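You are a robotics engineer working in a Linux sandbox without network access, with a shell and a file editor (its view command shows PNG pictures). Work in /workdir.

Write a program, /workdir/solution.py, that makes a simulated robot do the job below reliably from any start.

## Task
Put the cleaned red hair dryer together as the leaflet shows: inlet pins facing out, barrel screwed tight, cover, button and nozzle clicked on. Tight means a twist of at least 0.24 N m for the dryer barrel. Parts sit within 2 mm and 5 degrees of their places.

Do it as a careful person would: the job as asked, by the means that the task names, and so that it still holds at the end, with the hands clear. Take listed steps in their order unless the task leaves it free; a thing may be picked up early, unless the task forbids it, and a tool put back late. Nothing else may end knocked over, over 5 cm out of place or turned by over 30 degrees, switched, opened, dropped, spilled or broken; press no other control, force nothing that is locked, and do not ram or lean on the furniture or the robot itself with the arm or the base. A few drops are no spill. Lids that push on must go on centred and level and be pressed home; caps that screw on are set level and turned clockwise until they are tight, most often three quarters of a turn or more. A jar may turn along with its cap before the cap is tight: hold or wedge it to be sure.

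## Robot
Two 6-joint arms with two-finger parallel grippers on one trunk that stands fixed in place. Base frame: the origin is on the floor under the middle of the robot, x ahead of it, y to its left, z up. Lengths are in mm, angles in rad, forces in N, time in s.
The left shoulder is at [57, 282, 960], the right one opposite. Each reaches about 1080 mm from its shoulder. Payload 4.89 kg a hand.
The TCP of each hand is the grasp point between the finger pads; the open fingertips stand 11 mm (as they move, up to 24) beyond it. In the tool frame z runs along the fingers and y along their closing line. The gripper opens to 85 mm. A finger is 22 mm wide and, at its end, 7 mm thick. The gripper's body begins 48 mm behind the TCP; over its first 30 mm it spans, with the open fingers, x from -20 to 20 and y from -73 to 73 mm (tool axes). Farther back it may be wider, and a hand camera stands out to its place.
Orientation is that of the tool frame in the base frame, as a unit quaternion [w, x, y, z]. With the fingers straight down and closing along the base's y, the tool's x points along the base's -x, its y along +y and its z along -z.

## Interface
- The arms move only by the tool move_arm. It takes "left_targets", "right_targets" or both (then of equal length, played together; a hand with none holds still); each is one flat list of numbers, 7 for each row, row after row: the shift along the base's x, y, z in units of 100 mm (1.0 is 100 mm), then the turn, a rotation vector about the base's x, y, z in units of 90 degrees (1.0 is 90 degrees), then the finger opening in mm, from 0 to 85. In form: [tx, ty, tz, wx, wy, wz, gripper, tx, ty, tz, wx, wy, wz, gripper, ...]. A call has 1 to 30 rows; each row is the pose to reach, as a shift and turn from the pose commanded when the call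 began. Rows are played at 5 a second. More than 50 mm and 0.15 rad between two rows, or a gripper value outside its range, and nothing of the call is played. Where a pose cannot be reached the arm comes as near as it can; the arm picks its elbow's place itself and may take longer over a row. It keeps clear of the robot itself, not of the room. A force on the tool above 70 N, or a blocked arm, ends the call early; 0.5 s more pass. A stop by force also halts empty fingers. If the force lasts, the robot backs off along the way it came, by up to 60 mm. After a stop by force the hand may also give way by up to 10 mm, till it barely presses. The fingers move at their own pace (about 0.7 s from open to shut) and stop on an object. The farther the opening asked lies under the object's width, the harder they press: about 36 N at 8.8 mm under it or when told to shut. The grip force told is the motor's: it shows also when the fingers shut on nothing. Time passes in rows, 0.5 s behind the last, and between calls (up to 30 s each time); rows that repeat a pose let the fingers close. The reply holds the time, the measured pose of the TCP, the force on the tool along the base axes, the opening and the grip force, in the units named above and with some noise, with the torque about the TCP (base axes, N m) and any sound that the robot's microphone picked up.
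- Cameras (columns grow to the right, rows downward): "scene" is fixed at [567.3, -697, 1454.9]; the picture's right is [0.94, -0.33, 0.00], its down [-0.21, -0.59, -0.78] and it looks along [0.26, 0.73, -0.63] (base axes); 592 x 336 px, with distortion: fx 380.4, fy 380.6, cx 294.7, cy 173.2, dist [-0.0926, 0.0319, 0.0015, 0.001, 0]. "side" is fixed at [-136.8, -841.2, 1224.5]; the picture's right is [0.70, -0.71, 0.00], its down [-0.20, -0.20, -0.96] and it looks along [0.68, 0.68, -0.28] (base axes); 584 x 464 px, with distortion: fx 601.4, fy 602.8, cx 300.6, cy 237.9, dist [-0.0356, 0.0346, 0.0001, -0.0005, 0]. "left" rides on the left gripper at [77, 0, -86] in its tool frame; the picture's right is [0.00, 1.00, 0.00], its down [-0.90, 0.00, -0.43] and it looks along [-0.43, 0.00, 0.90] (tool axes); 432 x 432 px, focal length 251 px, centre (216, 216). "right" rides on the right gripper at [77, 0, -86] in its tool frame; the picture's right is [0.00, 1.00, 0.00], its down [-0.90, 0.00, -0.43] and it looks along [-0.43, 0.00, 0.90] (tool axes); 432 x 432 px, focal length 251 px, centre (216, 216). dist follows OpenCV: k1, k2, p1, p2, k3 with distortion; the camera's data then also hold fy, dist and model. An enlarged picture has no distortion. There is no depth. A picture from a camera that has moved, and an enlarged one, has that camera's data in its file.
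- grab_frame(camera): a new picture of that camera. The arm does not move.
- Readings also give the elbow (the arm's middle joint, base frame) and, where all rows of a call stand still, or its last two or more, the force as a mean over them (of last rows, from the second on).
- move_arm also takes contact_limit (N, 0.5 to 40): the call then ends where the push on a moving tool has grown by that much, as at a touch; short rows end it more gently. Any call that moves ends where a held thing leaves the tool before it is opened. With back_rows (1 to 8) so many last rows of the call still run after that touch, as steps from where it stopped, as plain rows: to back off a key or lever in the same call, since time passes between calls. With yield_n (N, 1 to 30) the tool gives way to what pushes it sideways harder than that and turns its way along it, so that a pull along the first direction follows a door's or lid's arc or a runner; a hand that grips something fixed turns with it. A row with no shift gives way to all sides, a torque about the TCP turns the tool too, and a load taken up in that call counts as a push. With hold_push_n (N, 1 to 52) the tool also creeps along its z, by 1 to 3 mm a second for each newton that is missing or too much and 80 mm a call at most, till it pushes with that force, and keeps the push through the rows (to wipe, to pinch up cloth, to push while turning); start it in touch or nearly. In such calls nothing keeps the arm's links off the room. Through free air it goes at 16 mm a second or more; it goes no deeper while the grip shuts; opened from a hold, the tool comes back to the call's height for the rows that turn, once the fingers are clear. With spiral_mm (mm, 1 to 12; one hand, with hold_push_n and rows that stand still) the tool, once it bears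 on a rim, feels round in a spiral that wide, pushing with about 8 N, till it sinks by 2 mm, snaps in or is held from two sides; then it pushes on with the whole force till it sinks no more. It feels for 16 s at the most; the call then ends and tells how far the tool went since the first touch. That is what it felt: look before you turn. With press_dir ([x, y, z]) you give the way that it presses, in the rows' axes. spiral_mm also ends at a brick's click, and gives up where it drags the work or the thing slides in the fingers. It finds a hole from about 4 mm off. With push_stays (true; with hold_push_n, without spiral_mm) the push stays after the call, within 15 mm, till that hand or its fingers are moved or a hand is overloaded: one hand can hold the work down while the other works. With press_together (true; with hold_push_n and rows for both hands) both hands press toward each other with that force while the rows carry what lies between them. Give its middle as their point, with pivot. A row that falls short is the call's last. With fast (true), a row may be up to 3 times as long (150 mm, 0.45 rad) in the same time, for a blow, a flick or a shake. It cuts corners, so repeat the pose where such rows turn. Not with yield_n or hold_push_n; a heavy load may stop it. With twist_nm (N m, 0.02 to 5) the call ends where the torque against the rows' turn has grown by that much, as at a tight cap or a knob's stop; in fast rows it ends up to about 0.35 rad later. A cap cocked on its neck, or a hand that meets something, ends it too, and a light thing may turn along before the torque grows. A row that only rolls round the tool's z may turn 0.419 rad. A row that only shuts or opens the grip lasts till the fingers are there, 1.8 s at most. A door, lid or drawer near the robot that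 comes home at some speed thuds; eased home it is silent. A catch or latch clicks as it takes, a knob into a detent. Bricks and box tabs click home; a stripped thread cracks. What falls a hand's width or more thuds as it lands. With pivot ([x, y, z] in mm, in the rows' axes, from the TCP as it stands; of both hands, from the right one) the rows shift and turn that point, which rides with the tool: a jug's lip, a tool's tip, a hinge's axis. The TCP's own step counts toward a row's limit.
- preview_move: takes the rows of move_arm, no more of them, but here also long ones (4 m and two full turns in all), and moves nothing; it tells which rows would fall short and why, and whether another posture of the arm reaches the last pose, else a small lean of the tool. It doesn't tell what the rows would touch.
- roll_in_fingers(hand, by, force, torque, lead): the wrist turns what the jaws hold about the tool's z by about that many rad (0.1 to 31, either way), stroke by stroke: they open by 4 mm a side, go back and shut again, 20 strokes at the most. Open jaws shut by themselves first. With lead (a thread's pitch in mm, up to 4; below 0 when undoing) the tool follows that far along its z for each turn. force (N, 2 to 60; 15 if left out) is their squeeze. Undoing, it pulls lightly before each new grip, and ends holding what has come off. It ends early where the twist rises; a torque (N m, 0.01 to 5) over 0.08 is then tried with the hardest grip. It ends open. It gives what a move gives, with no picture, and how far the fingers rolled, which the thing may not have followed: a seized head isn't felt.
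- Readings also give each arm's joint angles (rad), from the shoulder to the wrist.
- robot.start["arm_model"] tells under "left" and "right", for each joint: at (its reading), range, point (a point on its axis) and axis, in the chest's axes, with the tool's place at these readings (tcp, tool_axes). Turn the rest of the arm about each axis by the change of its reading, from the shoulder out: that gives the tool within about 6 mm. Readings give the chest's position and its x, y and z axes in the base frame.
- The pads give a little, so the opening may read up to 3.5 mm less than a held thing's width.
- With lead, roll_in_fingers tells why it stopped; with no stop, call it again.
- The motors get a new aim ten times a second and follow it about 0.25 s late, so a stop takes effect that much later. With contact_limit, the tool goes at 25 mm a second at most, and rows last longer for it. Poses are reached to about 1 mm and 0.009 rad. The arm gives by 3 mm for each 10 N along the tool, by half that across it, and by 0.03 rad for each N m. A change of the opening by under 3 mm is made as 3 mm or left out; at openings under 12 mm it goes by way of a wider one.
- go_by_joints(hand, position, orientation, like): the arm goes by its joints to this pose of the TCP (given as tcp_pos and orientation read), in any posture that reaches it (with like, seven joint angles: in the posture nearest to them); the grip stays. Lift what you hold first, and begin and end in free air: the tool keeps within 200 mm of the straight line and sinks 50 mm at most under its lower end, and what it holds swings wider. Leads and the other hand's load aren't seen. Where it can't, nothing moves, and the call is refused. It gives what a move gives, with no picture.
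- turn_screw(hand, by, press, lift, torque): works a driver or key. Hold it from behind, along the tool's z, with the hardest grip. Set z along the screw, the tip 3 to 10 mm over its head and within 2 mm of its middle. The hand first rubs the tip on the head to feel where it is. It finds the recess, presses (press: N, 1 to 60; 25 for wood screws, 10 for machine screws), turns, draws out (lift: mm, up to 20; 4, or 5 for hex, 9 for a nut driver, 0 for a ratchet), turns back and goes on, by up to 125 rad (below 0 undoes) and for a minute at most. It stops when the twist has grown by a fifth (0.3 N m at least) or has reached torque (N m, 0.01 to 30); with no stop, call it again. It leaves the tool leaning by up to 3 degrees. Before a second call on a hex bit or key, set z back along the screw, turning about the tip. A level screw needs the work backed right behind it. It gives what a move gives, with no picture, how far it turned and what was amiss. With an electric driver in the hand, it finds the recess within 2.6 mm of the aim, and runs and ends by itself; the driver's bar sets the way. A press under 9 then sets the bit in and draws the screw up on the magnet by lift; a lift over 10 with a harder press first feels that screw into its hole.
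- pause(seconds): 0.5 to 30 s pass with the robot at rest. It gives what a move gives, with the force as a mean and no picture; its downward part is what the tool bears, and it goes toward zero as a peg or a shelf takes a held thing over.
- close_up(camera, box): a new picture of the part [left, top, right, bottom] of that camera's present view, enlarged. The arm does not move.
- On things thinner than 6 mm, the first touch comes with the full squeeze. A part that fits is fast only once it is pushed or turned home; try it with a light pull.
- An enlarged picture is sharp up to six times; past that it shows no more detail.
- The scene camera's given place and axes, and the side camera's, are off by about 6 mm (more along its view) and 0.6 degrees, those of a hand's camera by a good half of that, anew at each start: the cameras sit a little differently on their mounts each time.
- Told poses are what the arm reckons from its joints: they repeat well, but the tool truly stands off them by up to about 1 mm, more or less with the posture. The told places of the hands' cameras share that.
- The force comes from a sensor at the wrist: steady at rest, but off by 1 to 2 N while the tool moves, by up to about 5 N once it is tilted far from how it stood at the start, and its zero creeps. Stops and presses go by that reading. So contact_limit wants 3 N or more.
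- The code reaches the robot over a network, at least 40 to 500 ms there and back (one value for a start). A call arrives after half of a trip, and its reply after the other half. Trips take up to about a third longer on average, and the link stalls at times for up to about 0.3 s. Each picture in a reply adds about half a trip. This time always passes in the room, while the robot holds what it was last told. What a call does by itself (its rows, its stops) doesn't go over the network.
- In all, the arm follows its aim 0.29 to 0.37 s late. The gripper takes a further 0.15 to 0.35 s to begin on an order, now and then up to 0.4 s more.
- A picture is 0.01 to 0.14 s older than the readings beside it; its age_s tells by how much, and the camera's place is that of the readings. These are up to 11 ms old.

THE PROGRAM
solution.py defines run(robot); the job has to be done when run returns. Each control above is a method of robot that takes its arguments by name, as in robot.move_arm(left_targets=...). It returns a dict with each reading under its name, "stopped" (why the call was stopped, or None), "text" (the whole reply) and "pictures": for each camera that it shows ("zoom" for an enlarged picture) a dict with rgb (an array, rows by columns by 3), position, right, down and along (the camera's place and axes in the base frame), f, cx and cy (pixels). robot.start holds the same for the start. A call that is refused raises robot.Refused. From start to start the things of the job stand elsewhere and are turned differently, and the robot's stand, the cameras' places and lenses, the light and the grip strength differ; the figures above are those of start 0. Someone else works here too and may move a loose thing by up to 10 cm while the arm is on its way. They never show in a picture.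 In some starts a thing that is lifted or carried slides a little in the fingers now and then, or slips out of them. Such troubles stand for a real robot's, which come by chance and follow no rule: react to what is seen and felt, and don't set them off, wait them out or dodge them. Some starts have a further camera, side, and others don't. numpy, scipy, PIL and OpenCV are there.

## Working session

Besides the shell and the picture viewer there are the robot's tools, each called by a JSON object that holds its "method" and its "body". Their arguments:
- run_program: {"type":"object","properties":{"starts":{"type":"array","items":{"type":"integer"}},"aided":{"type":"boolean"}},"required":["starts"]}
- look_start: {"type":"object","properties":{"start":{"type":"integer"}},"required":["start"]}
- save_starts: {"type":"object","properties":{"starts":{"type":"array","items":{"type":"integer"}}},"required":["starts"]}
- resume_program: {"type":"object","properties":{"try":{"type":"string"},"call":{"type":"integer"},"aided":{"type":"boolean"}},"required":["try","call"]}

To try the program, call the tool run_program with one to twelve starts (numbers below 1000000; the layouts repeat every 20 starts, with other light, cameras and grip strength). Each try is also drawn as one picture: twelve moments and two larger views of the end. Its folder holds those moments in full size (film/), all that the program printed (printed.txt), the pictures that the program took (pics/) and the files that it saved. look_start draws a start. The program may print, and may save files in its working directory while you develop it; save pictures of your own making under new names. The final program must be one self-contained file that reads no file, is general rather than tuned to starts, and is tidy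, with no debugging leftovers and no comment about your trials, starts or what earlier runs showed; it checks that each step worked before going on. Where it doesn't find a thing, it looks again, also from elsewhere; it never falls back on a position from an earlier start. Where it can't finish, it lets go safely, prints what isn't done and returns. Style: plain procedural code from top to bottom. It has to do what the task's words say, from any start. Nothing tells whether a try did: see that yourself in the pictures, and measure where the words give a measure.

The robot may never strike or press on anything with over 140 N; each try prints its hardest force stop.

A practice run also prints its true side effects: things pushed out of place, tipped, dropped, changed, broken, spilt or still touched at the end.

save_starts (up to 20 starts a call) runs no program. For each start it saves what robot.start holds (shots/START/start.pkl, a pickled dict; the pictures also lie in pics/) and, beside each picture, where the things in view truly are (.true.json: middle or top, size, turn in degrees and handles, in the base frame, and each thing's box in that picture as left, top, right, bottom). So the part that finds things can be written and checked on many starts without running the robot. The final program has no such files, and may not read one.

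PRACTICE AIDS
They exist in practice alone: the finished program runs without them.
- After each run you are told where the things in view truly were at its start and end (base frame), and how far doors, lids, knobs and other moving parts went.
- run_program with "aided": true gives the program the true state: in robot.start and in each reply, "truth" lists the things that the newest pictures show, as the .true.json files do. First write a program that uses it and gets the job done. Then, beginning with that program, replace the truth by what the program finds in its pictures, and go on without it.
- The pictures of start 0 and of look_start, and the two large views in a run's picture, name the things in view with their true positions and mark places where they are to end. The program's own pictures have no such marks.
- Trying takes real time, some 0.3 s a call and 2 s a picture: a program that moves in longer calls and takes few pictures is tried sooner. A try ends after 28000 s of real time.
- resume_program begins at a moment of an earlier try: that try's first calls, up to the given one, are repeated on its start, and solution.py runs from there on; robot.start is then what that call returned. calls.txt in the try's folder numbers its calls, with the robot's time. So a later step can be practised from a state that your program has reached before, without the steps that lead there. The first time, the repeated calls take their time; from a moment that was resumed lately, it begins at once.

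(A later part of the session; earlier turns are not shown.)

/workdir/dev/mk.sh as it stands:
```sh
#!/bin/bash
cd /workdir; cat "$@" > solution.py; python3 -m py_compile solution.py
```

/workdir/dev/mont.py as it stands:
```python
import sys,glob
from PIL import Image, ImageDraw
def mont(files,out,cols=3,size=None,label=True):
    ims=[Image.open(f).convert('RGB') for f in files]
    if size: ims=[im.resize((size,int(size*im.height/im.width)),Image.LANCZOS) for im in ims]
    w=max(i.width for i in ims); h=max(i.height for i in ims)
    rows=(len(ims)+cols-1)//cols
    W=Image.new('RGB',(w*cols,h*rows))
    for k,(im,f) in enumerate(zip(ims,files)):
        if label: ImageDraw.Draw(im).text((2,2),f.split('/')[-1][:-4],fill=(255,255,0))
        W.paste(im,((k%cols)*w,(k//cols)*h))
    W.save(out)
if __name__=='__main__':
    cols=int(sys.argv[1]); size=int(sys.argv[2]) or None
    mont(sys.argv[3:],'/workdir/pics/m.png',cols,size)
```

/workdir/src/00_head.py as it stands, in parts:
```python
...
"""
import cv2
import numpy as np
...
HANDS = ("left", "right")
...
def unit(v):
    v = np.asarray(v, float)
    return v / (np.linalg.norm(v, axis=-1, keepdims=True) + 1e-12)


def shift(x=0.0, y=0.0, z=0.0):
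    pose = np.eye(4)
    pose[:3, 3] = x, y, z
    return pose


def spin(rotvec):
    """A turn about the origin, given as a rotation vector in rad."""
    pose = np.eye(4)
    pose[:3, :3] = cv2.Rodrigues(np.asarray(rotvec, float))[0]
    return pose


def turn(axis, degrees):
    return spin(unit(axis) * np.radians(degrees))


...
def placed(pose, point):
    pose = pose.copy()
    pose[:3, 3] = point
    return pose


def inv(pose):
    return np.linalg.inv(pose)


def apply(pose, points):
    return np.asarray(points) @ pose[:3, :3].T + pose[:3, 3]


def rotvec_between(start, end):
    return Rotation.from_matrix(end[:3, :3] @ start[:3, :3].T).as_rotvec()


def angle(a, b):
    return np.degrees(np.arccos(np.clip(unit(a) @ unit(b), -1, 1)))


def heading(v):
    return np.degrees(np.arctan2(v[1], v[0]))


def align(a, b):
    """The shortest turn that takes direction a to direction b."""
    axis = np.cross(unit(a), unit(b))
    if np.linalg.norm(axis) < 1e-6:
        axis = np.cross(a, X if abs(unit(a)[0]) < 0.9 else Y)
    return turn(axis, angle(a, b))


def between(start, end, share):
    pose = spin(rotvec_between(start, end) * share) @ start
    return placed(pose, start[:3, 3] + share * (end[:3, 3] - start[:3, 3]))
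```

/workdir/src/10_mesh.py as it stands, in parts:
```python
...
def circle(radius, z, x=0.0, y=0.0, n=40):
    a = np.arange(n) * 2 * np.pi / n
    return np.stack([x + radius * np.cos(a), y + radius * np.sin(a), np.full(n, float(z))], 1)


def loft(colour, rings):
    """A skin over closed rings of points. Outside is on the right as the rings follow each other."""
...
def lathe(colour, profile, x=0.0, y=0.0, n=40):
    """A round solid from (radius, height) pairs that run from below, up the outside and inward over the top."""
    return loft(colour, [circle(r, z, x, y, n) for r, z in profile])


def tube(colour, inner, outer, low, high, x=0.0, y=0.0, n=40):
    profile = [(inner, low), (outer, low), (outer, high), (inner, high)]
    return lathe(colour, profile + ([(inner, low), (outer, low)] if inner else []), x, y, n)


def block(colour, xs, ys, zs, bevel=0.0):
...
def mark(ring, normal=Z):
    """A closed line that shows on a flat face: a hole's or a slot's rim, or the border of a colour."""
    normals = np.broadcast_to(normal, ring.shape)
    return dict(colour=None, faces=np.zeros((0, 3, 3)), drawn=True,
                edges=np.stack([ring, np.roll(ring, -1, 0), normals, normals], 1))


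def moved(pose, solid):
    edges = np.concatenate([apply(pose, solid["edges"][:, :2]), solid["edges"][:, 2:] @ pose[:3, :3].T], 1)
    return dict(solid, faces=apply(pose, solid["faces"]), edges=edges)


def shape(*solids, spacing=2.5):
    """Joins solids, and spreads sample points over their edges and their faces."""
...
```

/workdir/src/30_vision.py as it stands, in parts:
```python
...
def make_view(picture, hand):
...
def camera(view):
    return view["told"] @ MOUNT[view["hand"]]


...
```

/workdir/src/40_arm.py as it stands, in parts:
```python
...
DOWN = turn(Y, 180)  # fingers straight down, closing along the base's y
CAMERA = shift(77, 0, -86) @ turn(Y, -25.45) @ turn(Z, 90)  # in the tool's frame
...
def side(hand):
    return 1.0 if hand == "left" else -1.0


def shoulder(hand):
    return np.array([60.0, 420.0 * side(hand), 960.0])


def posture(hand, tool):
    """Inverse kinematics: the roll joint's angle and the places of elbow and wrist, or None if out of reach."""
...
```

View /workdir/pics/m1.png

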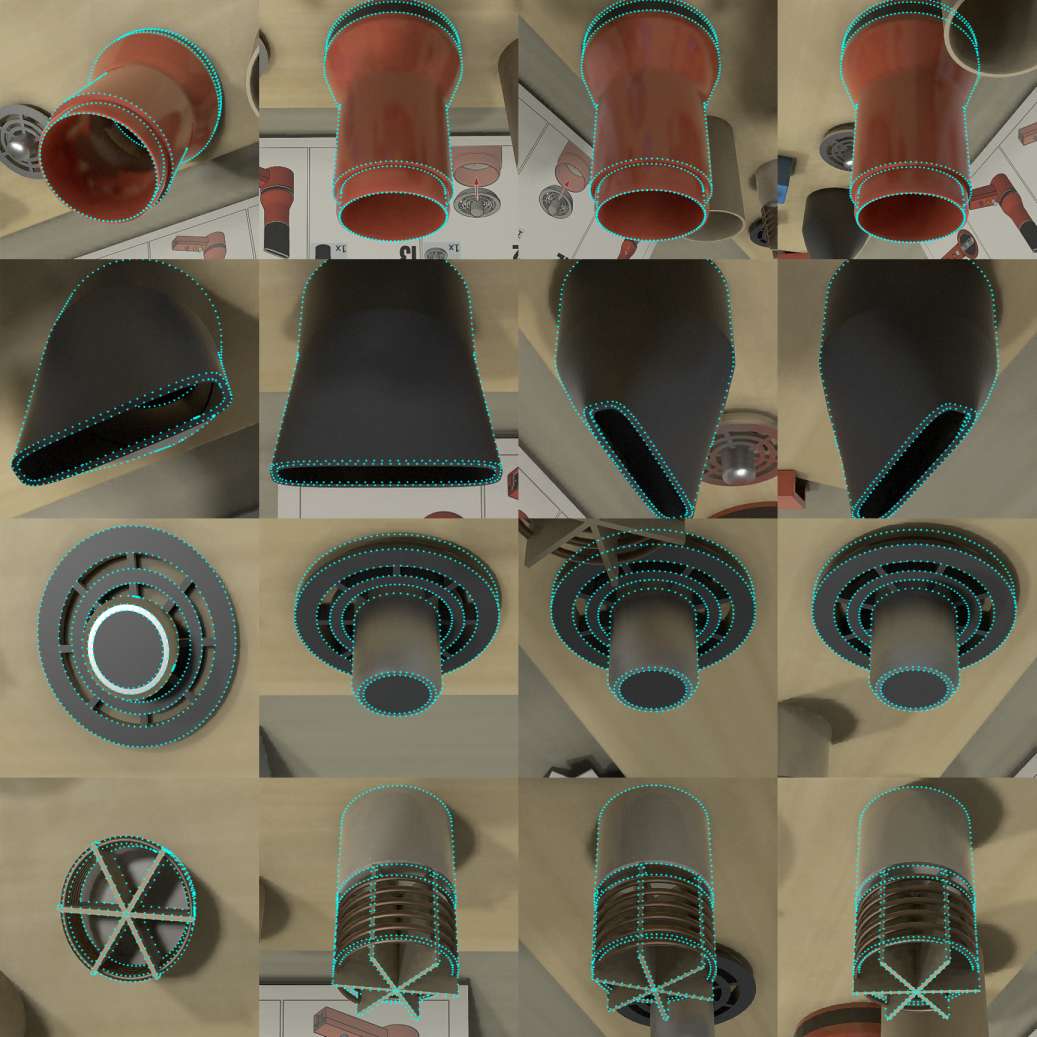

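View /workdir/pics/m2.png

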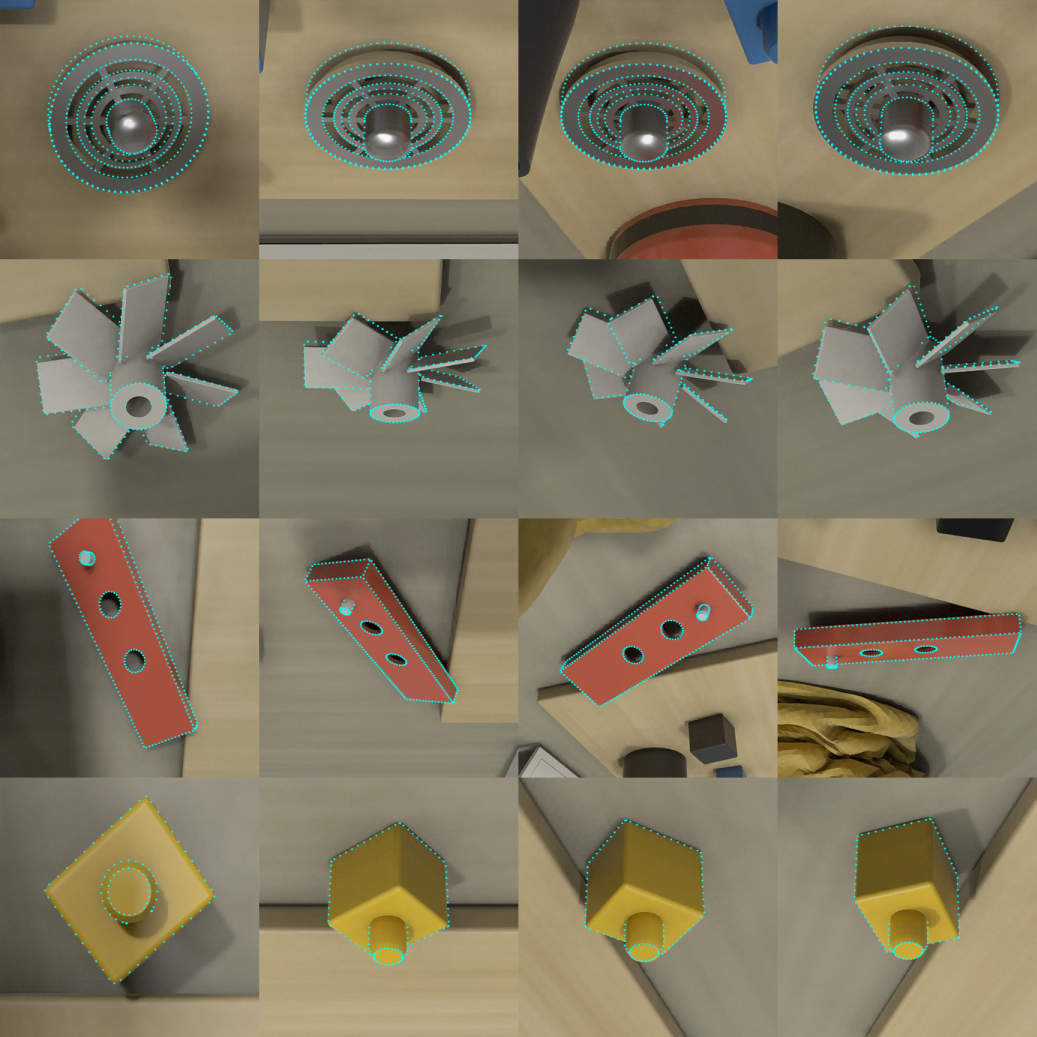

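```bash
cd /workdir; cat > src/20_parts.py <<'E'

# ---------------------------------------------------------------- the dryer's parts, each upright on its own origin

def housing_shape():
    walls = [block("red", (33, 164), ys, (10, 30)) for ys in ((-18, -15.5), (15.5, 18))]
    ribs = [block("black", xs, (-14.5, 14.5), (12, 29.4)) for xs in ((65.3, 66.3), (93.6, 98), (125.6, 132.2))]
    posts = [block("red", (160.6, 163.6), ys, (12, 30)) for ys in ((-14.5, -9.2), (9.2, 14.5))]
    return shape(tube("red", 31.6, 37, 0, 48), tube("black", 31.6, 33.6, 48, 58),
                 lathe("red", [(3, 2), (3, 44), (1.1, 47), (0, 47)], n=16),
                 block("red", (36, 164), (-15.5, 15.5), (9.5, 12)), *walls, *ribs, *posts)


def switch_shape(colour):
    return shape(block(colour, (-12, 12), (-14, 14), (0, 26), 0.6),
                 lathe(colour, [(5.5, 26), (5.5, 35), (4.2, 37), (0, 37)], n=24))


def cover_shape():
    skirts = [block("red", (-62, 62), ys, (0, 11)) for ys in ((-18, -15.6), (15.6, 18))]
    return shape(block("red", (-62, 62), (-18, 18), (0, 11)), tube("white", 0, 2.75, 11, 18.5, -45.7, 0, 16),
                 mark(circle(6.4, 11, -22, 0, 24)), mark(circle(6.4, 11, 10, 0, 24)))


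def guard_shape():
    rings = [tube("grey", r - 1, r + 1, 1.5, 1.6) for r in (11.9, 16.4, 20.9, 25.4, 29.3)]
    return shape(tube("grey", 3.5, 7.5, 0, 10.8, n=24), *rings)


def fan_shape():
    blade = block("white", (7, 28), (-8, 8), (-0.4, 0.4))
    blades = [moved(turn(Z, k * 360 / 7) @ shift(z=5.2) @ turn(X, 37.5), blade) for k in range(7)]
    return shape(tube("white", 3.5, 7.5, 0, 20.5, n=24), *blades)


def motor_shape():
    return shape(lathe("black", [(0, 0), (31, 0), (31, 5.5), (33.4, 5.5), (33.4, 7.6), (0, 7.6)]),
                 lathe("grey", [(14.1, 7.6), (14.1, 34), (12, 36.8), (0, 36.8)]),
                 mark(circle(10.4, 36.8)), *[mark(circle(r, 7.6)) for r in (26.4, 22.1, 18.1)])


def coil_shape():
    fins = [moved(turn(Z, a), block("tan", (-18.7, 18.7), (-0.7, 0.7), (33.5, 66))) for a in (0, 60, 120)]
    return shape(tube("grey", 0, 19, 0, 33.5), tube("black", 17, 18.6, 37, 59.5), *fins)


def barrel_shape():
    outside = [(34, 0), (37, 0), (37, 15), (27, 40), (26.9, 90), (24.7, 90), (24.7, 102), (23.1, 102)]
    bands = [mark(circle(37.1, z), unit(circle(1, 0))) for z in (3.2, 11)]
    return shape(lathe("red", outside + [(23.1, 40), (34, 12), (34, 0), (37, 0)]), *bands)


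def grille_shape():
    profile = [(0, 0), (22.5, 0), (22.5, 6), (24.7, 6), (24.7, 7.6), (7, 7.6), (7, 17), (5.6, 19), (2.8, 19.9), (0, 20)]
    return shape(lathe("grey", profile), *[mark(circle(r, 7.6)) for r in (19.6, 16.2, 13.9, 11.7)])


def nozzle_shape():
    unit_ring = circle(1, 0)
    oval = np.sign(unit_ring) * np.abs(unit_ring) ** 0.4
    outer, inner = oval * (33, 6.6, 0) + 66 * Z, oval * (31.4, 5, 0) + 66 * Z
    mouth = [circle(25.2, 0), circle(28.2, 0)]
    return shape(loft("black", mouth + [circle(28.2, 27.5), outer, inner, circle(25.2, 27.5)] + mouth))


def part(model, seat, grip, width, folds=0, lying=(), pinches=()):
    """Describes a part.

    seat: its place in the housing's frame, which has x along the handle.
    grip, width: the height of the fingertips on it when it is taken from above, and its width there.
    folds: how often it looks the same in a full turn about its axis; 0 if it is round.
    lying: the turns that take it from upright to its other ways of resting.
    pinches: (centre, axis of closing, width) of the grips that it may be turned over in.
    """
    return dict(model=model, seat=shift(*seat), grip=grip, width=width, folds=folds, rests=[np.eye(4), *lying],
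                pinches=pinches)


SIDES = [turn(Y, 90), turn(X, 90)]
SWITCH_PINCHES = [((0, 0, 14), Y, 28), ((0, 0, 14), X, 24)]
PARTS = {
    "cord inlet": part(shape(block("black", (-13, 13), (-14, 14), (0, 26), 0.6)), (146.4, 0, 12), 19, 28, 1,
                       SIDES + [turn(Y, -90), turn(X, -90), turn(X, 180)],
                       [((0, 0, 13), Y, 28), ((0, 0, 13), X, 26), ((0, 0, 13), Z, 26)]),
    "fan switch": part(switch_shape("blue"), (111.8, 0, 12), 19, 28, 2, SIDES, SWITCH_PINCHES),
    "heat switch": part(switch_shape("yellow"), (80, 0, 12), 19, 28, 2, SIDES, SWITCH_PINCHES),
    "handle cover": part(cover_shape(), (102, 0, 30), 2.5, 36, 1),
    "cool button": part(shape(lathe("white", [(0, 0), (7, 0), (7, 10.8), (5.8, 12), (0, 12)], n=24)), (56.3, 0, 41),
                        3, 14, 0, [turn(Y, 90)], [((0, 0, 6), Y, 14)]),
    "lint filter": part(shape(tube("green", 7.5, 30.3, 0, 4.4), tube("white", 3.5, 7.5, 0, 14.4, n=24)), (0, 0, 3),
                        6.5, 15),
    "hair guard": part(guard_shape(), (0, 0, 17.4), 3.5, 15),
    "fan wheel": part(fan_shape(), (0, 0, 28.2), 12.5, 15),
    "dryer motor": part(motor_shape(), (0, 0, 52.5), 15, 28),
    "heater coil": part(coil_shape(), (0, 0, 60), 18, 38, 0, [turn(Y, 90)], [((0, 0, 25), Y, 38)]),
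    "heat sleeve": part(shape(tube("tan", 20.2, 21.8, 0, 70)), (0, 0, 60), 44, 43.6, 0, [turn(Y, 90)],
                        [((0, 0, 45), Y, 43.6)]),
    "dryer barrel": part(barrel_shape(), (0, 0, 48), 64, 54, 0, [turn(Y, 98), turn(Y, 90)],
                         [((0, 0, z), Y, 54) for z in (60, 72)]),
    "front grille": part(grille_shape(), (0, 0, 144), 9.5, 14),
    "dryer nozzle": part(nozzle_shape(), (0, 0, 138), 12, 56.4, 2, [turn(X, 90), turn(X, 120), turn(Y, 90)],
                         [((0, 0, 18), Y, 56.4), ((0, 0, 18), X, 56.4)]),
}
MODELS = {name: p["model"] for name, p in PARTS.items()}
MODELS["housing"] = housing_shape()
BOARD_HALF, BOARD_THICKNESS, BOARD_MIDDLE = np.array([350.0, 115.0]), 12.0, np.array([50.0, 55.0])

E
cat >> src/40_arm.py <<'E'

def tip_length(opening):
    """How far the fingertips stand beyond the TCP."""
    return float(np.interp(opening, (14, 28, 42, 55, 70, 85), (24.6, 24.0, 22.6, 20.3, 16.6, 11.6)))


def gripper_boxes(opening):
    """The hand as boxes in the tool's frame: rows of low and high corners, with the two pads first."""
    half, tip = opening / 2, tip_length(opening)
    finger = [((-11, half, tip - 38), (11, half + 7.5, tip)), ((-8, half + 7.5, tip - 44), (8, half + 14, tip - 6)),
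              ((-14, half + 2, tip - 58), (14, half + 35, tip - 43))]
    for share in (0.17, 0.5, 0.83):
        y, z = half + 8 + share * (5 - half), tip - 45 - share * (tip + 37)
        finger.append(((-20, y - 10, z - 11), (20, y + 10, z + 11)))
        y, z = half + 28 + share * (38 - half), tip - 52 - share * (22 + tip + 0.25 * opening)
        finger.append(((-14, y - 12, z - 11), (14, y + 9, z + 11)))
    right = np.array(finger, float)
    left = np.sort(right * (1, -1, 1), axis=1)
    body = [((-20, -43, -100), (20, 43, -49)), ((-38, -38, -200), (38, 38, -100)), ((62, -16, -122), (103, 16, -83)),
            ((38, -6, -132), (62, 6, -105)), ((-58, -20, -128), (-28, 20, -84))]
    return np.concatenate([right[:1], left[:1], right[1:], left[1:], body])


@lru_cache(None)
def gripper_cloud(opening):
    """Points on the hand's outside, and the height each should keep over things."""
    points, height = [], []
    for k, (low, high) in enumerate(gripper_boxes(opening)):
        steps = np.ceil((high - low) / (4 if k < 2 else 9)).astype(int) + 1
        grid = np.stack(np.meshgrid(*[np.linspace(a, b, n) for a, b, n in zip(low, high, steps)]), -1).reshape(-1, 3)
        grid = grid[np.any(np.isclose(grid, low) | np.isclose(grid, high), axis=1)]
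        points.append(grid)
        height.append(np.clip((tip_length(opening) - grid[:, 2]) / 8, 0.8, 8))
    return np.concatenate(points), np.concatenate(height)


@lru_cache(None)
def gripper_shape(opening):
    """What the hand hides from its own camera."""
    return shape(*[block("black", *zip(low - 0.8, high + 0.8)) for low, high in gripper_boxes(opening)[:-4]], spacing=20)

E
sed -i 's/^import cv2/from functools import lru_cache\nfrom itertools import product\n\nimport cv2/' src/00_head.py
cat > src/50_world.py <<'E'

# ---------------------------------------------------------------- what stands where, and ways that keep clear of it

WHERE = {}  # the pose of the housing and of each part that has been found and is not in a hand
HELD = {}  # for a hand that holds a part: its name, and its pose in the tool's frame
CELL, GRID_ORIGIN, GRID_SIZE = 2.0, np.array([150.0, -900.0]), (600, 900)
ROOM = dict(table=740.0, fixed=np.full(GRID_SIZE, 860.0, np.float32))  # heights of all but the dryer's parts
MARGINS = (2, 4, 7, 12, 20)


def cells(points):
    index = ((points[..., :2] - GRID_ORIGIN) / CELL).astype(int)
    return np.clip(index[..., 0], 0, GRID_SIZE[0] - 1), np.clip(index[..., 1], 0, GRID_SIZE[1] - 1)


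def grid_points():
    i, j = np.indices(GRID_SIZE)
    return np.stack([GRID_ORIGIN[0] + (i + 0.5) * CELL, GRID_ORIGIN[1] + (j + 0.5) * CELL, np.zeros(GRID_SIZE)], -1)


def disc(radius):
    n = int(round(radius / CELL))
    return cv2.getStructuringElement(cv2.MORPH_ELLIPSE, (2 * n + 1, 2 * n + 1))


def board_distance(points):
    """How far the points lie beyond the board's ends and its long sides; negative on the board."""
    return np.abs(apply(inv(WHERE["housing"]), points)[..., :2] - BOARD_MIDDLE) - BOARD_HALF


def ground(points):
    """The height of the board or the table under the points."""
    return ROOM["table"] + BOARD_THICKNESS * (board_distance(points).max(-1) < 0)


def settled(model, pose):
    """The pose raised or lowered till the model rests on the board or the table."""
    points = apply(pose, np.concatenate([model["corners"], model["skin"][::6]]))
    return shift(z=np.max(ground(points) - points[:, 2])) @ pose


def relief(without=()):
    """Height maps of everything but the named parts: as it is, and widened by each margin and by the arm's radius."""
    heights = ROOM["fixed"].copy()
    for name, pose in WHERE.items():
        if name not in without:
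            points = apply(pose, np.concatenate([MODELS[name]["skin"], MODELS[name]["points"]]))
            np.maximum.at(heights, cells(points), points[:, 2].astype(np.float32))
    heights = cv2.morphologyEx(heights, cv2.MORPH_CLOSE, np.ones((3, 3)))
    maps = {margin: cv2.dilate(heights, disc(margin)) for margin in MARGINS}
    return {0: heights, "arm": cv2.dilate(maps[20], disc(36)), **maps}


def margin_of(points, maps):
    """The widest margin that all the points keep, sideways, from things as high as they are; 0 if none."""
    at = cells(points)
    return next((m for m in MARGINS[::-1] if np.all(points[:, 2] > maps[m][at])), 0)


def clearance(hand, tool, opening, maps, load=None, height=0.0):
    """The margin that the hand and its load keep in this pose; 0 if they would touch, or the arm can't get there."""
    arm = posture(hand, tool)
    if arm is None or np.any(arm["joints"][:, 2] - 62 < maps["arm"][cells(arm["joints"])]):
        return 0
    cloud, keep = gripper_cloud(round(opening))
    points = apply(tool, cloud) - np.outer(keep + height, Z)
    if load is not None:
        points = np.concatenate([points, apply(tool @ load[1], MODELS[load[0]]["skin"][::8]) + (2.5 - height) * Z])
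    return margin_of(points, maps)


def leaning(tool):
    """Splits an orientation into a lean of the fingers from straight down, and a heading before that."""
    lean = align(-Z, tool[:3, 2])
    return rotvec_between(np.eye(4), lean), heading(-(inv(lean) @ tool)[:3, 0])


def sweep(hand, start, end, step=28.0, angle_step=7.0):
    """Poses from start to end along a straight line, rolling the way round that the wrist allows."""
    (lean0, yaw0), (lean1, yaw1) = leaning(start), leaning(end)
    yaws = []
    for pose, yaw in ((start, yaw0), (end, yaw1)):
        middle = heading(pose[:3, 3] - shoulder(hand)) + 10 * side(hand)
        arm = posture(hand, pose)
        near = middle + arm["roll"] if arm else middle
        yaws.append(near + (yaw - near + 180) % 360 - 180)
    way = end[:3, 3] - start[:3, 3]
    amount = np.hypot(yaws[1] - yaws[0], np.degrees(np.linalg.norm(lean1 - lean0)))
    amount = max(amount, np.degrees(np.linalg.norm(rotvec_between(start, end))))
    count = int(max(np.linalg.norm(way) / step, amount * 1.15 / angle_step)) + 1
    return [placed(spin(lean0 + s * (lean1 - lean0)) @ turn(Z, yaws[0] + s * (yaws[1] - yaws[0])) @ DOWN,
                   start[:3, 3] + s * way) for s in np.arange(1, count + 1) / count]


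def raised(hand, tool, height):
    """The pose with its TCP lifted to that height, drawn in toward the shoulder if the arm's reach needs it."""
    inward = unit((shoulder(hand) - tool[:3, 3]) * (1, 1, 0))
    lifted = shift(z=max(0.0, height - tool[2, 3])) @ tool
    options = [shift(*inward * d) @ lifted for d in range(0, 160, 6)]
    return next((pose for pose in options if posture(hand, pose)), lifted)


def find_way(hand, start, goal, opening, maps, load=None):
    """Poses that go up, across and down from start to goal, as low as keeps well clear; None if there are none."""
    best, best_margin = None, 0
    for height in [min(start[2, 3], goal[2, 3])] + [ROOM["table"] + h for h in range(90, 400, 30)]:
        if height < min(start[2, 3], goal[2, 3]):
            continue
        up, over = raised(hand, start, height), raised(hand, goal, height)
        across = sweep(hand, up, over)
        if min(clearance(hand, pose, opening, maps, load, 16) for pose in [up] + across) < 12:
            continue
        legs = sweep(hand, start, up, 12)[1:] + sweep(hand, over, goal, 12)[:-1]
        margin = min([clearance(hand, pose, opening, maps, load) for pose in legs] + [7])
        if margin > best_margin:
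            rise = [] if np.allclose(start, up) else sweep(hand, start, up, 20)
            drop = [] if np.allclose(goal, over) else sweep(hand, over, goal, 20)
            best, best_margin = rise + across + drop, margin
        if margin >= 4:
            break
    return best

E
cat > src/60_motion.py <<'E'

# ---------------------------------------------------------------- moving and looking

LINK = dict(robot=None, reading={})
AIM = {}  # the pose that each hand was last told to take
OPENING = {}  # the opening that each hand was last told to have


class Trouble(Exception):
    """A step did not go as planned; the caller looks again and tries anew."""


def act(control, **arguments):
    robot = LINK["robot"]
    try:
        reply = getattr(robot, control)(**arguments)
    except robot.Refused as refusal:
        raise Trouble(f"{control} was refused: {refusal}") from refusal
    LINK["reading"].update(reply)
    return reply


def reading(hand, what):
    return np.array(LINK["reading"][f"{hand}_{what}"], float)


def tool_pose(hand):
    pose = shift(*reading(hand, "tcp_pos"))
    pose[:3, :3] = Rotation.from_quat(np.roll(reading(hand, "orientation"), -1)).as_matrix()
    return pose


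def play(hand, poses, opening=None, **options):
    """Plays up to 30 poses as one call, and keeps track of where the hand is aimed."""
    start = AIM[hand]
    opening = OPENING[hand] = OPENING[hand] if opening is None else float(np.clip(opening, 0, 85))
    rows = [[*(pose[:3, 3] - start[:3, 3]) / 100, *rotvec_between(start, pose) / (np.pi / 2), opening] for pose in poses]
    reply = act("move_arm", **{f"{hand}_targets": [float(v) for row in rows for v in row]}, **options)
    now = tool_pose(hand)
    strayed = (np.linalg.norm(now[:3, 3] - poses[-1][:3, 3]) > 2.5
               or np.linalg.norm(rotvec_between(now, poses[-1])) > 0.02)
    if reply["stopped"] or strayed or "hold_push_n" in options:
        AIM[hand] = now
    else:
        AIM[hand] = between(poses[-1], now, 0.25)
    return reply


def follow(hand, poses, opening=None):
    """Plays any number of poses through free air."""
    for k in range(0, len(poses), 20):
        reply = play(hand, poses[k:k + 20], opening)
        if reply["stopped"]:
            raise Trouble(f"the {hand} arm was stopped: {reply['stopped']}")
    if np.linalg.norm(tool_pose(hand)[:3, 3] - poses[-1][:3, 3]) > 8:
        raise Trouble(f"the {hand} arm fell short of its goal")


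def line(start, end, step):
    count = int(np.clip(np.linalg.norm(end[:3, 3] - start[:3, 3]) / step + 1, 1, 28))
    count = max(count, int(np.linalg.norm(rotvec_between(start, end)) / 0.1) + 1)
    return [between(start, end, k / count) for k in range(1, count + 1)]


def set_fingers(hand, opening):
    return play(hand, [AIM[hand]] * 3, opening)


def parked(hand):
    return placed(turn(Y, -15) @ DOWN, (520, 450 * side(hand), 1080))


def travel(hand, goal, opening=None, without=()):
    """Takes the hand and what it holds to the goal, clear of everything but the named parts."""
    other = HANDS[1 - HANDS.index(hand)]
    if np.linalg.norm(AIM[other][:3, 3] - parked(other)[:3, 3]) > 30 and not np.allclose(goal, parked(hand)):
        travel(other, parked(other))
    width = max(float(reading(hand, "width")), 0 if opening is None else opening)
    way = find_way(hand, AIM[hand], goal, width, relief(without), HELD.get(hand))
    if way is None:
        raise Trouble(f"the {hand} arm has no clear way")
    follow(hand, way, opening)


def photograph(hand, box):
    """An enlarged picture of a box of the hand camera's view, with the fingers noted as hiding part of it."""
    view = make_view(act("close_up", camera=hand, box=[int(v) for v in box])["pictures"]["zoom"], hand)
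    view["tool"], view["width"] = tool_pose(hand), float(reading(hand, "width"))
    view["screens"] = [(gripper_shape(round(view["width"])), view["tool"])]
    return view


def picture_of(hand, points, border=10.0):
    """A picture that just takes in the points and a border round them."""
    q = apply(inv(tool_pose(hand) @ CAMERA @ MOUNT[hand]), points)
    depth = np.maximum(q[:, 2:], 20)
    uv = 216 + 251 * q[:, :2] / depth
    size = int(np.clip(np.ptp(uv, axis=0).max() + 2 * border * 251 / depth.mean(), 72, 432))
    corner = np.clip((uv.min(0) + uv.max(0) - size) / 2, 0, 432 - size).astype(int)
    return photograph(hand, [*corner, *(corner + size)])


def in_sight(eye, points, heights):
    """The share of the points that nothing in the height map hides from the eye."""
    rays = points[:, None] + np.arange(8, 200, 3.0)[:, None] * unit(eye - points)[:, None]
    return np.mean(np.all(rays[..., 2] > heights[cells(rays)], axis=1))


def viewpoint(hand, points, seen_from=(), without=(), facing=None, slant=40.0):
    """A tool pose whose camera sees the points well, and from another side than the directions seen_from."""
    maps, clear = relief(), relief(without)[0]
    middle = (points.min(0) + points.max(0)) / 2
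    spread = np.linalg.norm(points - middle, axis=1).max()
    probes = points[::max(1, len(points) // 24)]
    options = []
    for yaw, pitch, row, distance in product(range(-150, 180, 20), (10, -5, -20, -35), (120, 195), (175, 225, 290, 360)):
        tool = turn(Z, yaw) @ turn(Y, pitch) @ DOWN
        ray = unit((tool @ CAMERA)[:3, :3] @ (0, (row - 216) / 251, 1))
        tool = placed(tool, middle - distance * ray - apply(tool, CAMERA[:3, 3]))
        if spread / distance > (0.42 if row < 150 else 0.27) or not posture(hand, tool):
            continue
        apart = min([angle(ray, d) for d in seen_from] + [50])
        cost = (distance / 120 + abs(angle(ray, -Z) - slant) / 25 + (50 - apart) / 10
                + np.linalg.norm(rotvec_between(AIM[hand], tool)) * 0.25
                + (0 if facing is None else angle(-ray, facing) / 12))
        options.append((cost, tool, ray))
    best = None
    for cost, tool, ray in sorted(options, key=lambda o: o[0]):
        if best and cost > best[0]:
            break
        if clearance(hand, tool, 85, maps, height=25) >= 20:
            cost += 6 * (1 - in_sight(apply(tool, CAMERA[:3, 3]), probes, clear))
            if best is None or cost < best[0]:
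                best = cost, tool, ray
    if best is None:
        raise Trouble(f"the {hand} camera has no view of {middle.round()}")
    return best[1:]


def survey(hand, ys, x=750.0, height=1090.0, pitch=-10.0):
    """Pictures of the table from well above it, one at each y."""
    views = []
    for y in ys:
        travel(hand, placed(turn(Y, pitch) @ DOWN, (x, y, height)), 85)
        views.append(photograph(hand, (86, 0, 346, 260)))
    return views

E
cat > dev/e3.py <<'E'
import pickle
def raw(v): return {k:(x.astype(np.uint8) if k=='rgb' else x) for k,x in v.items() if k not in ('gx','gy','screens')}
def run(robot):
    LINK.update(robot=robot,reading=dict(robot.start))
    for h in HANDS: AIM[h]=tool_pose(h); OPENING[h]=85
    T={t['name']:t for t in robot.start['truth']}; out={}
    def upd(): T.update({t['name']:t for t in LINK['reading']['truth']})
    sv=[]
    for h,ys in (('right',(-50,-200,-350)),('left',(100,250,400,520))):
        for y in ys: sv+=survey(h,[y]); upd()
    out['survey']=[raw(v) for v in sv]
    c=T['dryer housing']['centre']; WHERE['housing']=shift(c[0],c[1]+63.7,752)@turn(Z,-90)
    g=grid_points(); ROOM['fixed'][:]=ground(g); ROOM['fixed'][g[...,0]>1070]=1000; ROOM['fixed'][g[...,1]<c[1]-450]=870
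    for n in PARTS:
        t=T[n]; WHERE[n]=shift(*t['centre'])@turn(Z,t['yaw'])@shift(z=-t['size'][2]/2)
    for h in ('left','right'):
        out['fingers '+h]=[]
        travel(h,placed(DOWN,(700,150*side(h)+75,930)),85)
        for w in (85,30):
            set_fingers(h,w); out['fingers '+h].append(raw(photograph(h,(80,170,352,432) if w==85 else (156,200,276,320))))
        set_fingers(h,85)
        pts=apply(WHERE['housing'],MODELS['housing']['skin']); seen=[]; out['housing '+h]=[]
        for k in range(6):
            tool,ray=viewpoint(h,pts,seen,['housing'],slant=(15,45,45,45,30,55)[k]); seen.append(ray); travel(h,tool)
            out['housing '+h].append(raw(picture_of(h,pts)))
    for n in sorted(PARTS,key=lambda n:WHERE[n][1,3]):
        h='left' if WHERE[n][1,3]>0 else 'right'; seen=[]; out[n]=[]
        pts=apply(WHERE[n],MODELS[n]['skin'])
        if T[n]['tilt']>45: pts=np.array(T[n]['centre'])+unit(np.random.randn(200,3))*max(T[n]['size'])*.6
        for k in range(3):
            tool,ray=viewpoint(h,pts,seen,[n]); seen.append(ray); travel(h,tool)
            out[n].append(raw(picture_of(h,pts,12)))
    pickle.dump((T,out),open('data.pkl','wb'))
E
dev/mk.sh src/*.py dev/e3.py; cat > dev/fake.py <<'E'
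import pickle,time,sys
exec(open('/workdir/solution.py').read())
class Refused(Exception): pass
class Fake:
    Refused=Refused
    def __init__(s,n):
        import json,glob
        s.start=pickle.load(open(f'/workdir/shots/{n}/start.pkl','rb')); s.r=dict(s.start)
        T={}
        for f in glob.glob(f'/workdir/shots/{n}/pics/*.true.json'):
            for t in json.load(open(f))['things']: T[t['name']]=t
        s.start['truth']=s.r['truth']=list(T.values()); s.rows=0
    def move_arm(s,**k):
        for h in HANDS:
            if h+'_targets' in k:
                rows=np.reshape(k[h+'_targets'],(-1,7)); s.rows+=len(rows); prev=np.zeros(7)
                for r in rows:
                    assert np.linalg.norm(r[:3]-prev[:3])<=.5
                    assert (Rotation.from_rotvec(r[3:6]*np.pi/2)*Rotation.from_rotvec(prev[3:6]*np.pi/2).inv()).magnitude()<=.15
                    prev=r
                s.r[h+'_tcp_pos']=np.array(s.r[h+'_tcp_pos'])+100*r[:3]
                s.r[h+'_orientation']=np.roll((Rotation.from_rotvec(r[3:6]*np.pi/2)*Rotation.from_quat(np.roll(s.r[h+'_orientation'],-1))).as_quat(),1); s.r[h+'_width']=r[6]
        return dict(s.r)
    def close_up(s,camera,box): return dict(stopped=None,pictures={'zoom':s.start['pictures'][camera]})
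import os; os.chdir('/tmp')
for n in sys.argv[1:]:
    t=time.time(); f=Fake(int(n)); WHERE.clear(); ROOM['fixed'][:]=860; run(f); print(n,f.rows,time.time()-t)
E
python3 dev/fake.py 0 3 14
```

```text
0 1036 16.650803804397583
3 943 14.68148159980774
14 1008 15.051502227783203
```

{"method": "run_program", "body": {"starts": [3,5], "aided": true}}

```text
start 3: the program crashed; ended at 25 s after 15 calls; force stops 0; side effects: none; picture: runs/007_start3/film.png
truly, at the start (base frame, mm): lint filter middle [749.0, 198.0, 759.0], turned -93.0 degrees; hair guard middle [786.0, 370.0, 757.0], turned 105.0 degrees; fan wheel middle [881.0, 365.0, 762.0], turned 5.0 degrees; dryer motor middle [883.0, 227.0, 770.0], turned 89.0 degrees; heater coil middle [843.0, 152.0, 785.0], turned 71.0 degrees; heat sleeve middle [902.0, 96.0, 787.0], turned -90.0 degrees; front grille middle [905.0, -112.0, 762.0], turned -90.0 degrees; heat switch middle [888.0, -174.0, 770.0], turned 160.0 degrees; fan switch middle [812.0, -204.0, 770.0], turned -76.0 degrees; cord inlet middle [811.0, -351.0, 753.0], turned -76.0 degrees; dryer barrel middle [913.0, -20.0, 803.0], turned -90.0 degrees; dryer nozzle middle [1035.0, -282.0, 762.0], turned -78.0 degrees; handle cover middle [681.0, -241.0, 749.0], turned -112.0 degrees; cool button middle [868.0, -278.0, 758.0], turned 138.0 degrees; dryer housing middle [790.0, 11.0, 781.0], turned -90.0 degrees; dryer board middle [845.0, 25.0, 759.0], turned -90.0 degrees
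truly, at the end (base frame, mm): lint filter middle [749.0, 198.0, 759.0], turned -93.0 degrees; hair guard middle [786.0, 370.0, 757.0], turned 105.0 degrees; fan wheel middle [881.0, 365.0, 762.0], turned 5.0 degrees; dryer motor middle [883.0, 227.0, 770.0], turned 89.0 degrees; heater coil middle [843.0, 152.0, 785.0], turned 71.0 degrees; heat sleeve middle [902.0, 96.0, 787.0], turned -90.0 degrees; front grille middle [905.0, -112.0, 762.0], turned -90.0 degrees; heat switch middle [888.0, -174.0, 770.0], turned 160.0 degrees; fan switch middle [812.0, -204.0, 770.0], turned -76.0 degrees; cord inlet middle [811.0, -351.0, 753.0], turned -76.0 degrees; dryer barrel middle [913.0, -20.0, 803.0], turned -90.0 degrees; dryer nozzle middle [1035.0, -282.0, 762.0], turned -78.0 degrees; handle cover middle [681.0, -241.0, 749.0], turned -112.0 degrees; cool button middle [868.0, -278.0, 758.0], turned 138.0 degrees
Traceback (most recent call last):
  File "solution.py", line 765, in run
    for y in ys: sv+=survey(h,[y]); upd()
                     ~~~~~~^^^^^^^
  File "solution.py", line 752, in survey
    travel(hand, placed(turn(Y, pitch) @ DOWN, (x, y, height)), 85)
    ~~~~~~^^^^^^^^^^^^^^^^^^^^^^^^^^^^^^^^^^^^^^^^^^^^^^^^^^^^^^^^^
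  File "solution.py", line 690, in travel
    follow(hand, way, opening)
    ~~~~~~^^^^^^^^^^^^^^^^^^^^
  File "solution.py", line 662, in follow
    raise Trouble(f"the {hand} arm was stopped: {reply['stopped']}")
<run_path>.Trouble: the left arm was stopped: stopped in row 4 (left hand): the arm was blocked (forearm on something outside); the commanded pose is now the measured one

start 5: the program crashed; ended at 23 s after 15 calls; force stops 0; side effects: none; picture: runs/007_start5/film.png
truly, at the start (base frame, mm): lint filter middle [801.0, 284.0, 759.0], turned 156.0 degrees; hair guard middle [811.0, 437.0, 754.0], turned -99.0 degrees; fan wheel middle [932.0, 440.0, 758.0], turned 101.0 degrees; dryer motor middle [905.0, 280.0, 770.0], turned -90.0 degrees; heater coil middle [856.0, 209.0, 785.0], turned 88.0 degrees; heat sleeve middle [913.0, 122.0, 787.0], turned -90.0 degrees; front grille middle [905.0, -62.0, 762.0], turned -90.0 degrees; heat switch middle [944.0, -125.0, 770.0], turned 117.0 degrees; fan switch middle [910.0, -328.0, 758.0], turned -112.0 degrees; cord inlet middle [893.0, -295.0, 753.0], turned 161.0 degrees; dryer barrel middle [898.0, 37.0, 784.0], turned -2.0 degrees; dryer nozzle middle [999.0, -200.0, 773.0], turned -103.0 degrees; handle cover middle [666.0, -178.0, 749.0], turned -47.0 degrees; cool button middle [818.0, -308.0, 746.0], turned -49.0 degrees; dryer housing middle [790.0, 61.0, 781.0], turned -90.0 degrees; dryer board middle [845.0, 75.0, 759.0], turned -90.0 degrees
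truly, at the end (base frame, mm): lint filter middle [801.0, 284.0, 759.0], turned 156.0 degrees; hair guard middle [811.0, 437.0, 754.0], turned -99.0 degrees; fan wheel middle [932.0, 440.0, 758.0], turned 101.0 degrees; dryer motor middle [905.0, 280.0, 770.0], turned -90.0 degrees; heater coil middle [856.0, 209.0, 785.0], turned 88.0 degrees; heat sleeve middle [913.0, 122.0, 787.0], turned -90.0 degrees; front grille middle [905.0, -62.0, 762.0], turned -90.0 degrees; heat switch middle [944.0, -125.0, 770.0], turned 117.0 degrees; fan switch middle [910.0, -328.0, 758.0], turned -112.0 degrees; cord inlet middle [893.0, -295.0, 753.0], turned 161.0 degrees; dryer barrel middle [898.0, 37.0, 784.0], turned -2.0 degrees; dryer nozzle middle [999.0, -200.0, 773.0], turned -103.0 degrees; handle cover middle [666.0, -178.0, 749.0], turned -47.0 degrees; cool button middle [818.0, -308.0, 746.0], turned -49.0 degrees
Traceback (most recent call last):
  File "solution.py", line 765, in run
    for y in ys: sv+=survey(h,[y]); upd()
                     ~~~~~~^^^^^^^
  File "solution.py", line 752, in survey
    travel(hand, placed(turn(Y, pitch) @ DOWN, (x, y, height)), 85)
    ~~~~~~^^^^^^^^^^^^^^^^^^^^^^^^^^^^^^^^^^^^^^^^^^^^^^^^^^^^^^^^^
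  File "solution.py", line 690, in travel
    follow(hand, way, opening)
    ~~~~~~^^^^^^^^^^^^^^^^^^^^
  File "solution.py", line 662, in follow
    raise Trouble(f"the {hand} arm was stopped: {reply['stopped']}")
<run_path>.Trouble: the left arm was stopped: stopped in row 5 (left hand): the arm was blocked (forearm on something outside); the commanded pose is now the measured one
```

```bash
cd /workdir; ls runs; du -sh runs; df -h . | tail -1
```

```text
002_start0
003_start0
004_start0
005_start0
006_start0
007_start3
007_start5
111M	runs
/dev/vda        252G  1.6G   80G   2% /
```

```bash
cd /workdir; python3 dev/mont.py 3 0 runs/007_start3/film/11*.png runs/007_start3/pics/0*zoom.png
```

```text
(no output)
```

View /workdir/pics/m.png

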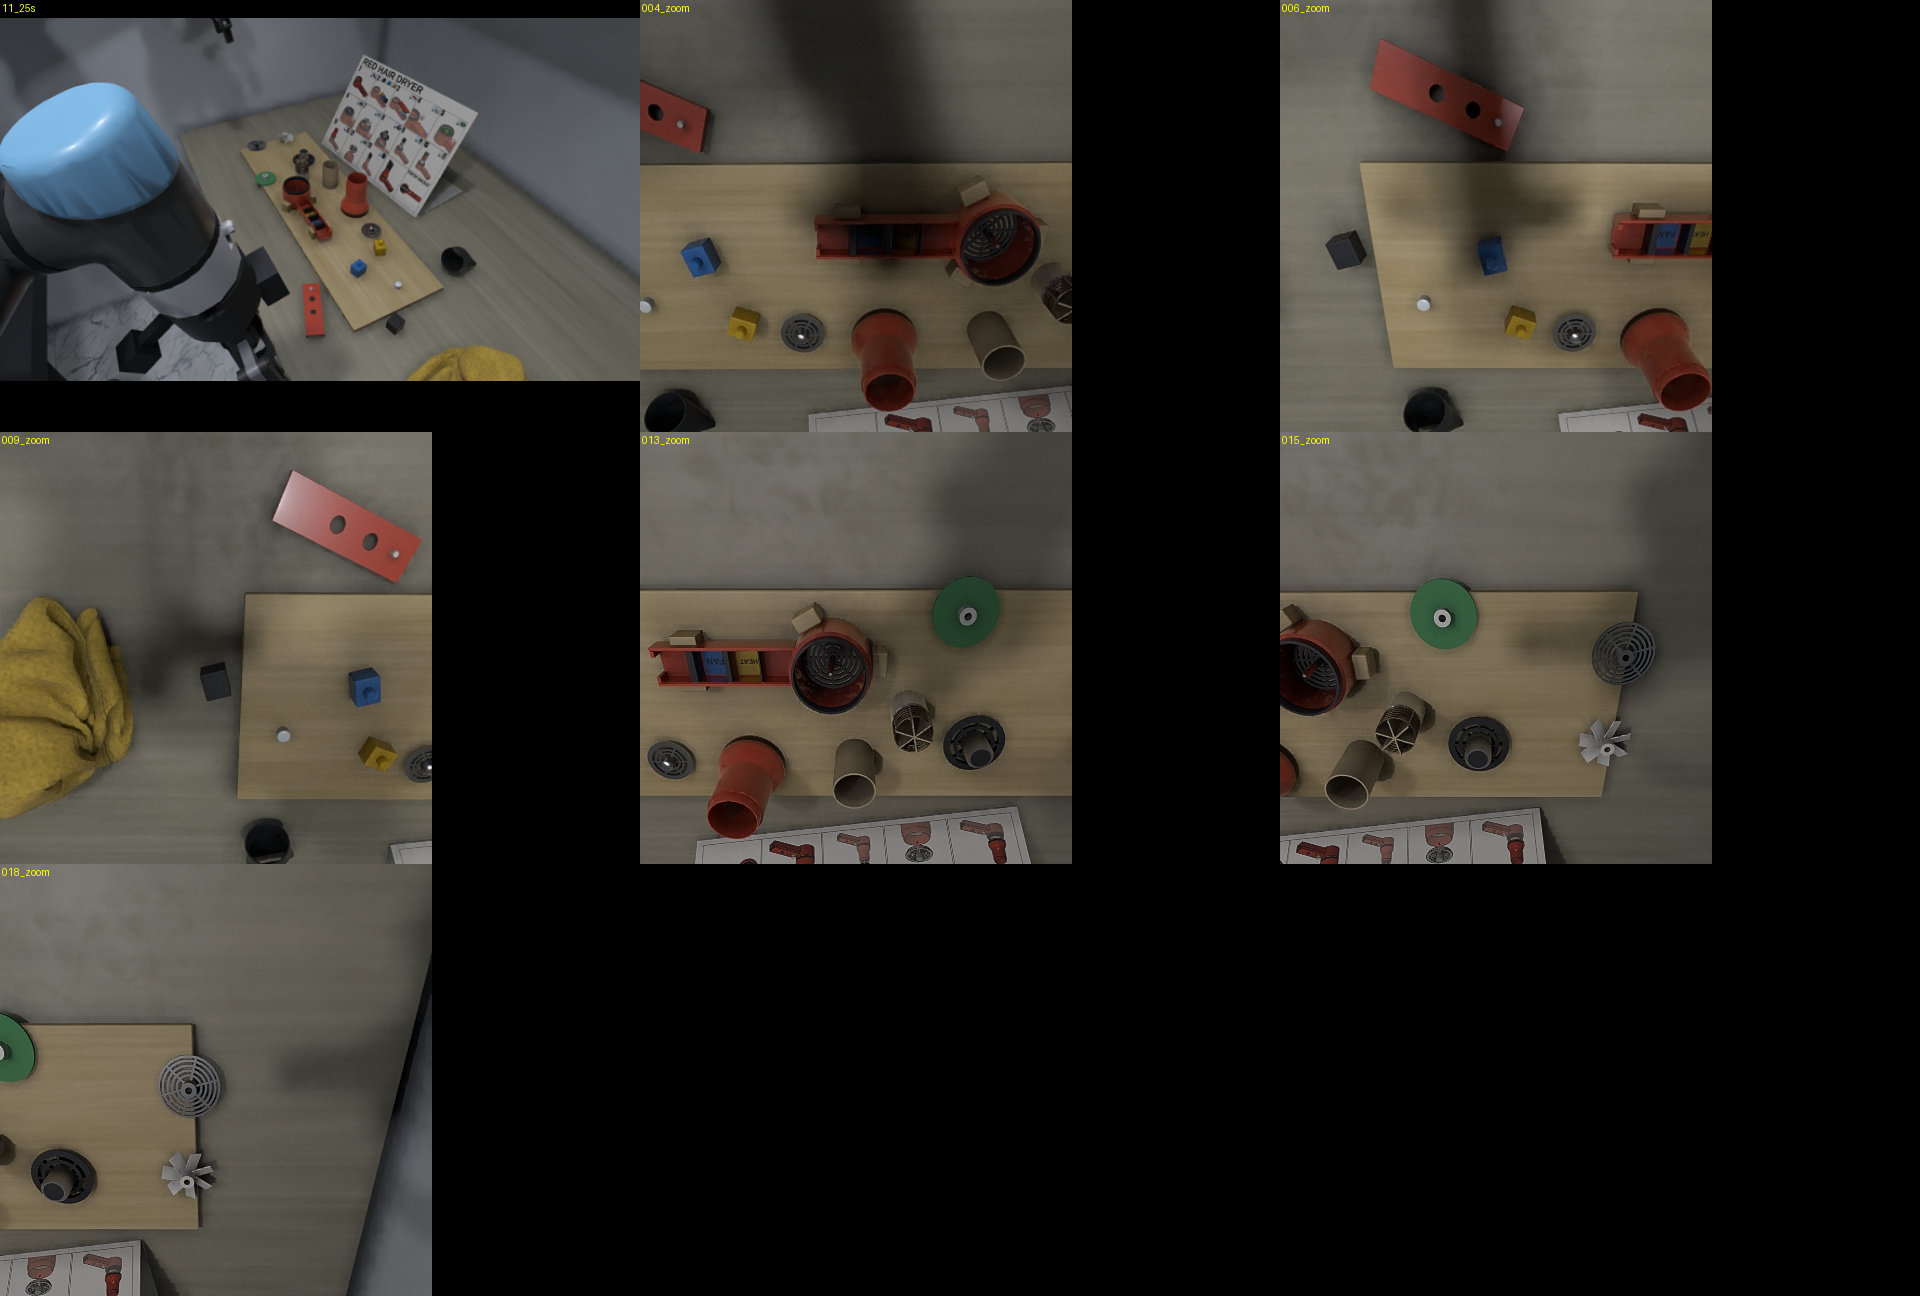

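```bash
cd /workdir; cat > dev/room.py <<'E'
import pickle,json,glob,numpy as np,cv2
by={0:125,1:75,2:25,3:25,4:75,5:75,6:25,7:25,8:125,9:25,10:125,11:125,12:125,13:25,14:125,15:25,16:125,17:75,18:125,19:75}
def proj(c,P):
    d=P-np.array(c['position']); z=d@np.array(c['along']); x=d@np.array(c['right'])/z; y=d@np.array(c['down'])/z
    if 'dist' in c:
        k1,k2,p1,p2,k3=c['dist']; r=x*x+y*y; g=1+k1*r+k2*r*r; x,y=x*g+2*p1*x*y+p2*(r+2*x*x),y*g+p1*(r+2*y*y)+2*p2*x*y
    return np.stack([c['cx']+c['f']*x,c['cy']+c.get('fy',c['f'])*y],-1)
ims=[]
for s,cam in [(0,'left'),(5,'left'),(17,'left'),(1,'scene'),(13,'scene'),(7,'scene')]:
    c=pickle.load(open(f'shots/{s}/start.pkl','rb'))['pictures'][cam]
    y,x=np.meshgrid(np.arange(700,-700,-2.),np.arange(1500,500,-2.))
    im=cv2.remap(c['rgb'],proj(c,np.stack([x,y+by[s],0*x+740],-1)).astype(np.float32)-.5,None,cv2.INTER_LINEAR)
    im=np.clip(255*(im/255)**.7,0,255).astype(np.uint8)
    for a in range(-600,700,100):
        cv2.putText(im,str(a),((700-a)//2-12,10),0,.35,(255,255,0))
        for b in range(600,1500,100): cv2.circle(im,((700-a)//2,(1500-b)//2),1,(0,255,255),-1); cv2.putText(im,str(b),(0,(1500-b)//2),0,.35,(255,255,0))
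    ims.append(im[:,:350] if cam=='left' else im)
W=np.vstack([np.hstack(ims[:3]+[ims[3]]),np.hstack(ims[4:]+[0*ims[0]])])
cv2.imwrite('pics/m.png',cv2.resize(W[...,::-1],None,fx=.85,fy=.85,interpolation=cv2.INTER_AREA))
E
python3 dev/room.py
```

```text
(no output)
```

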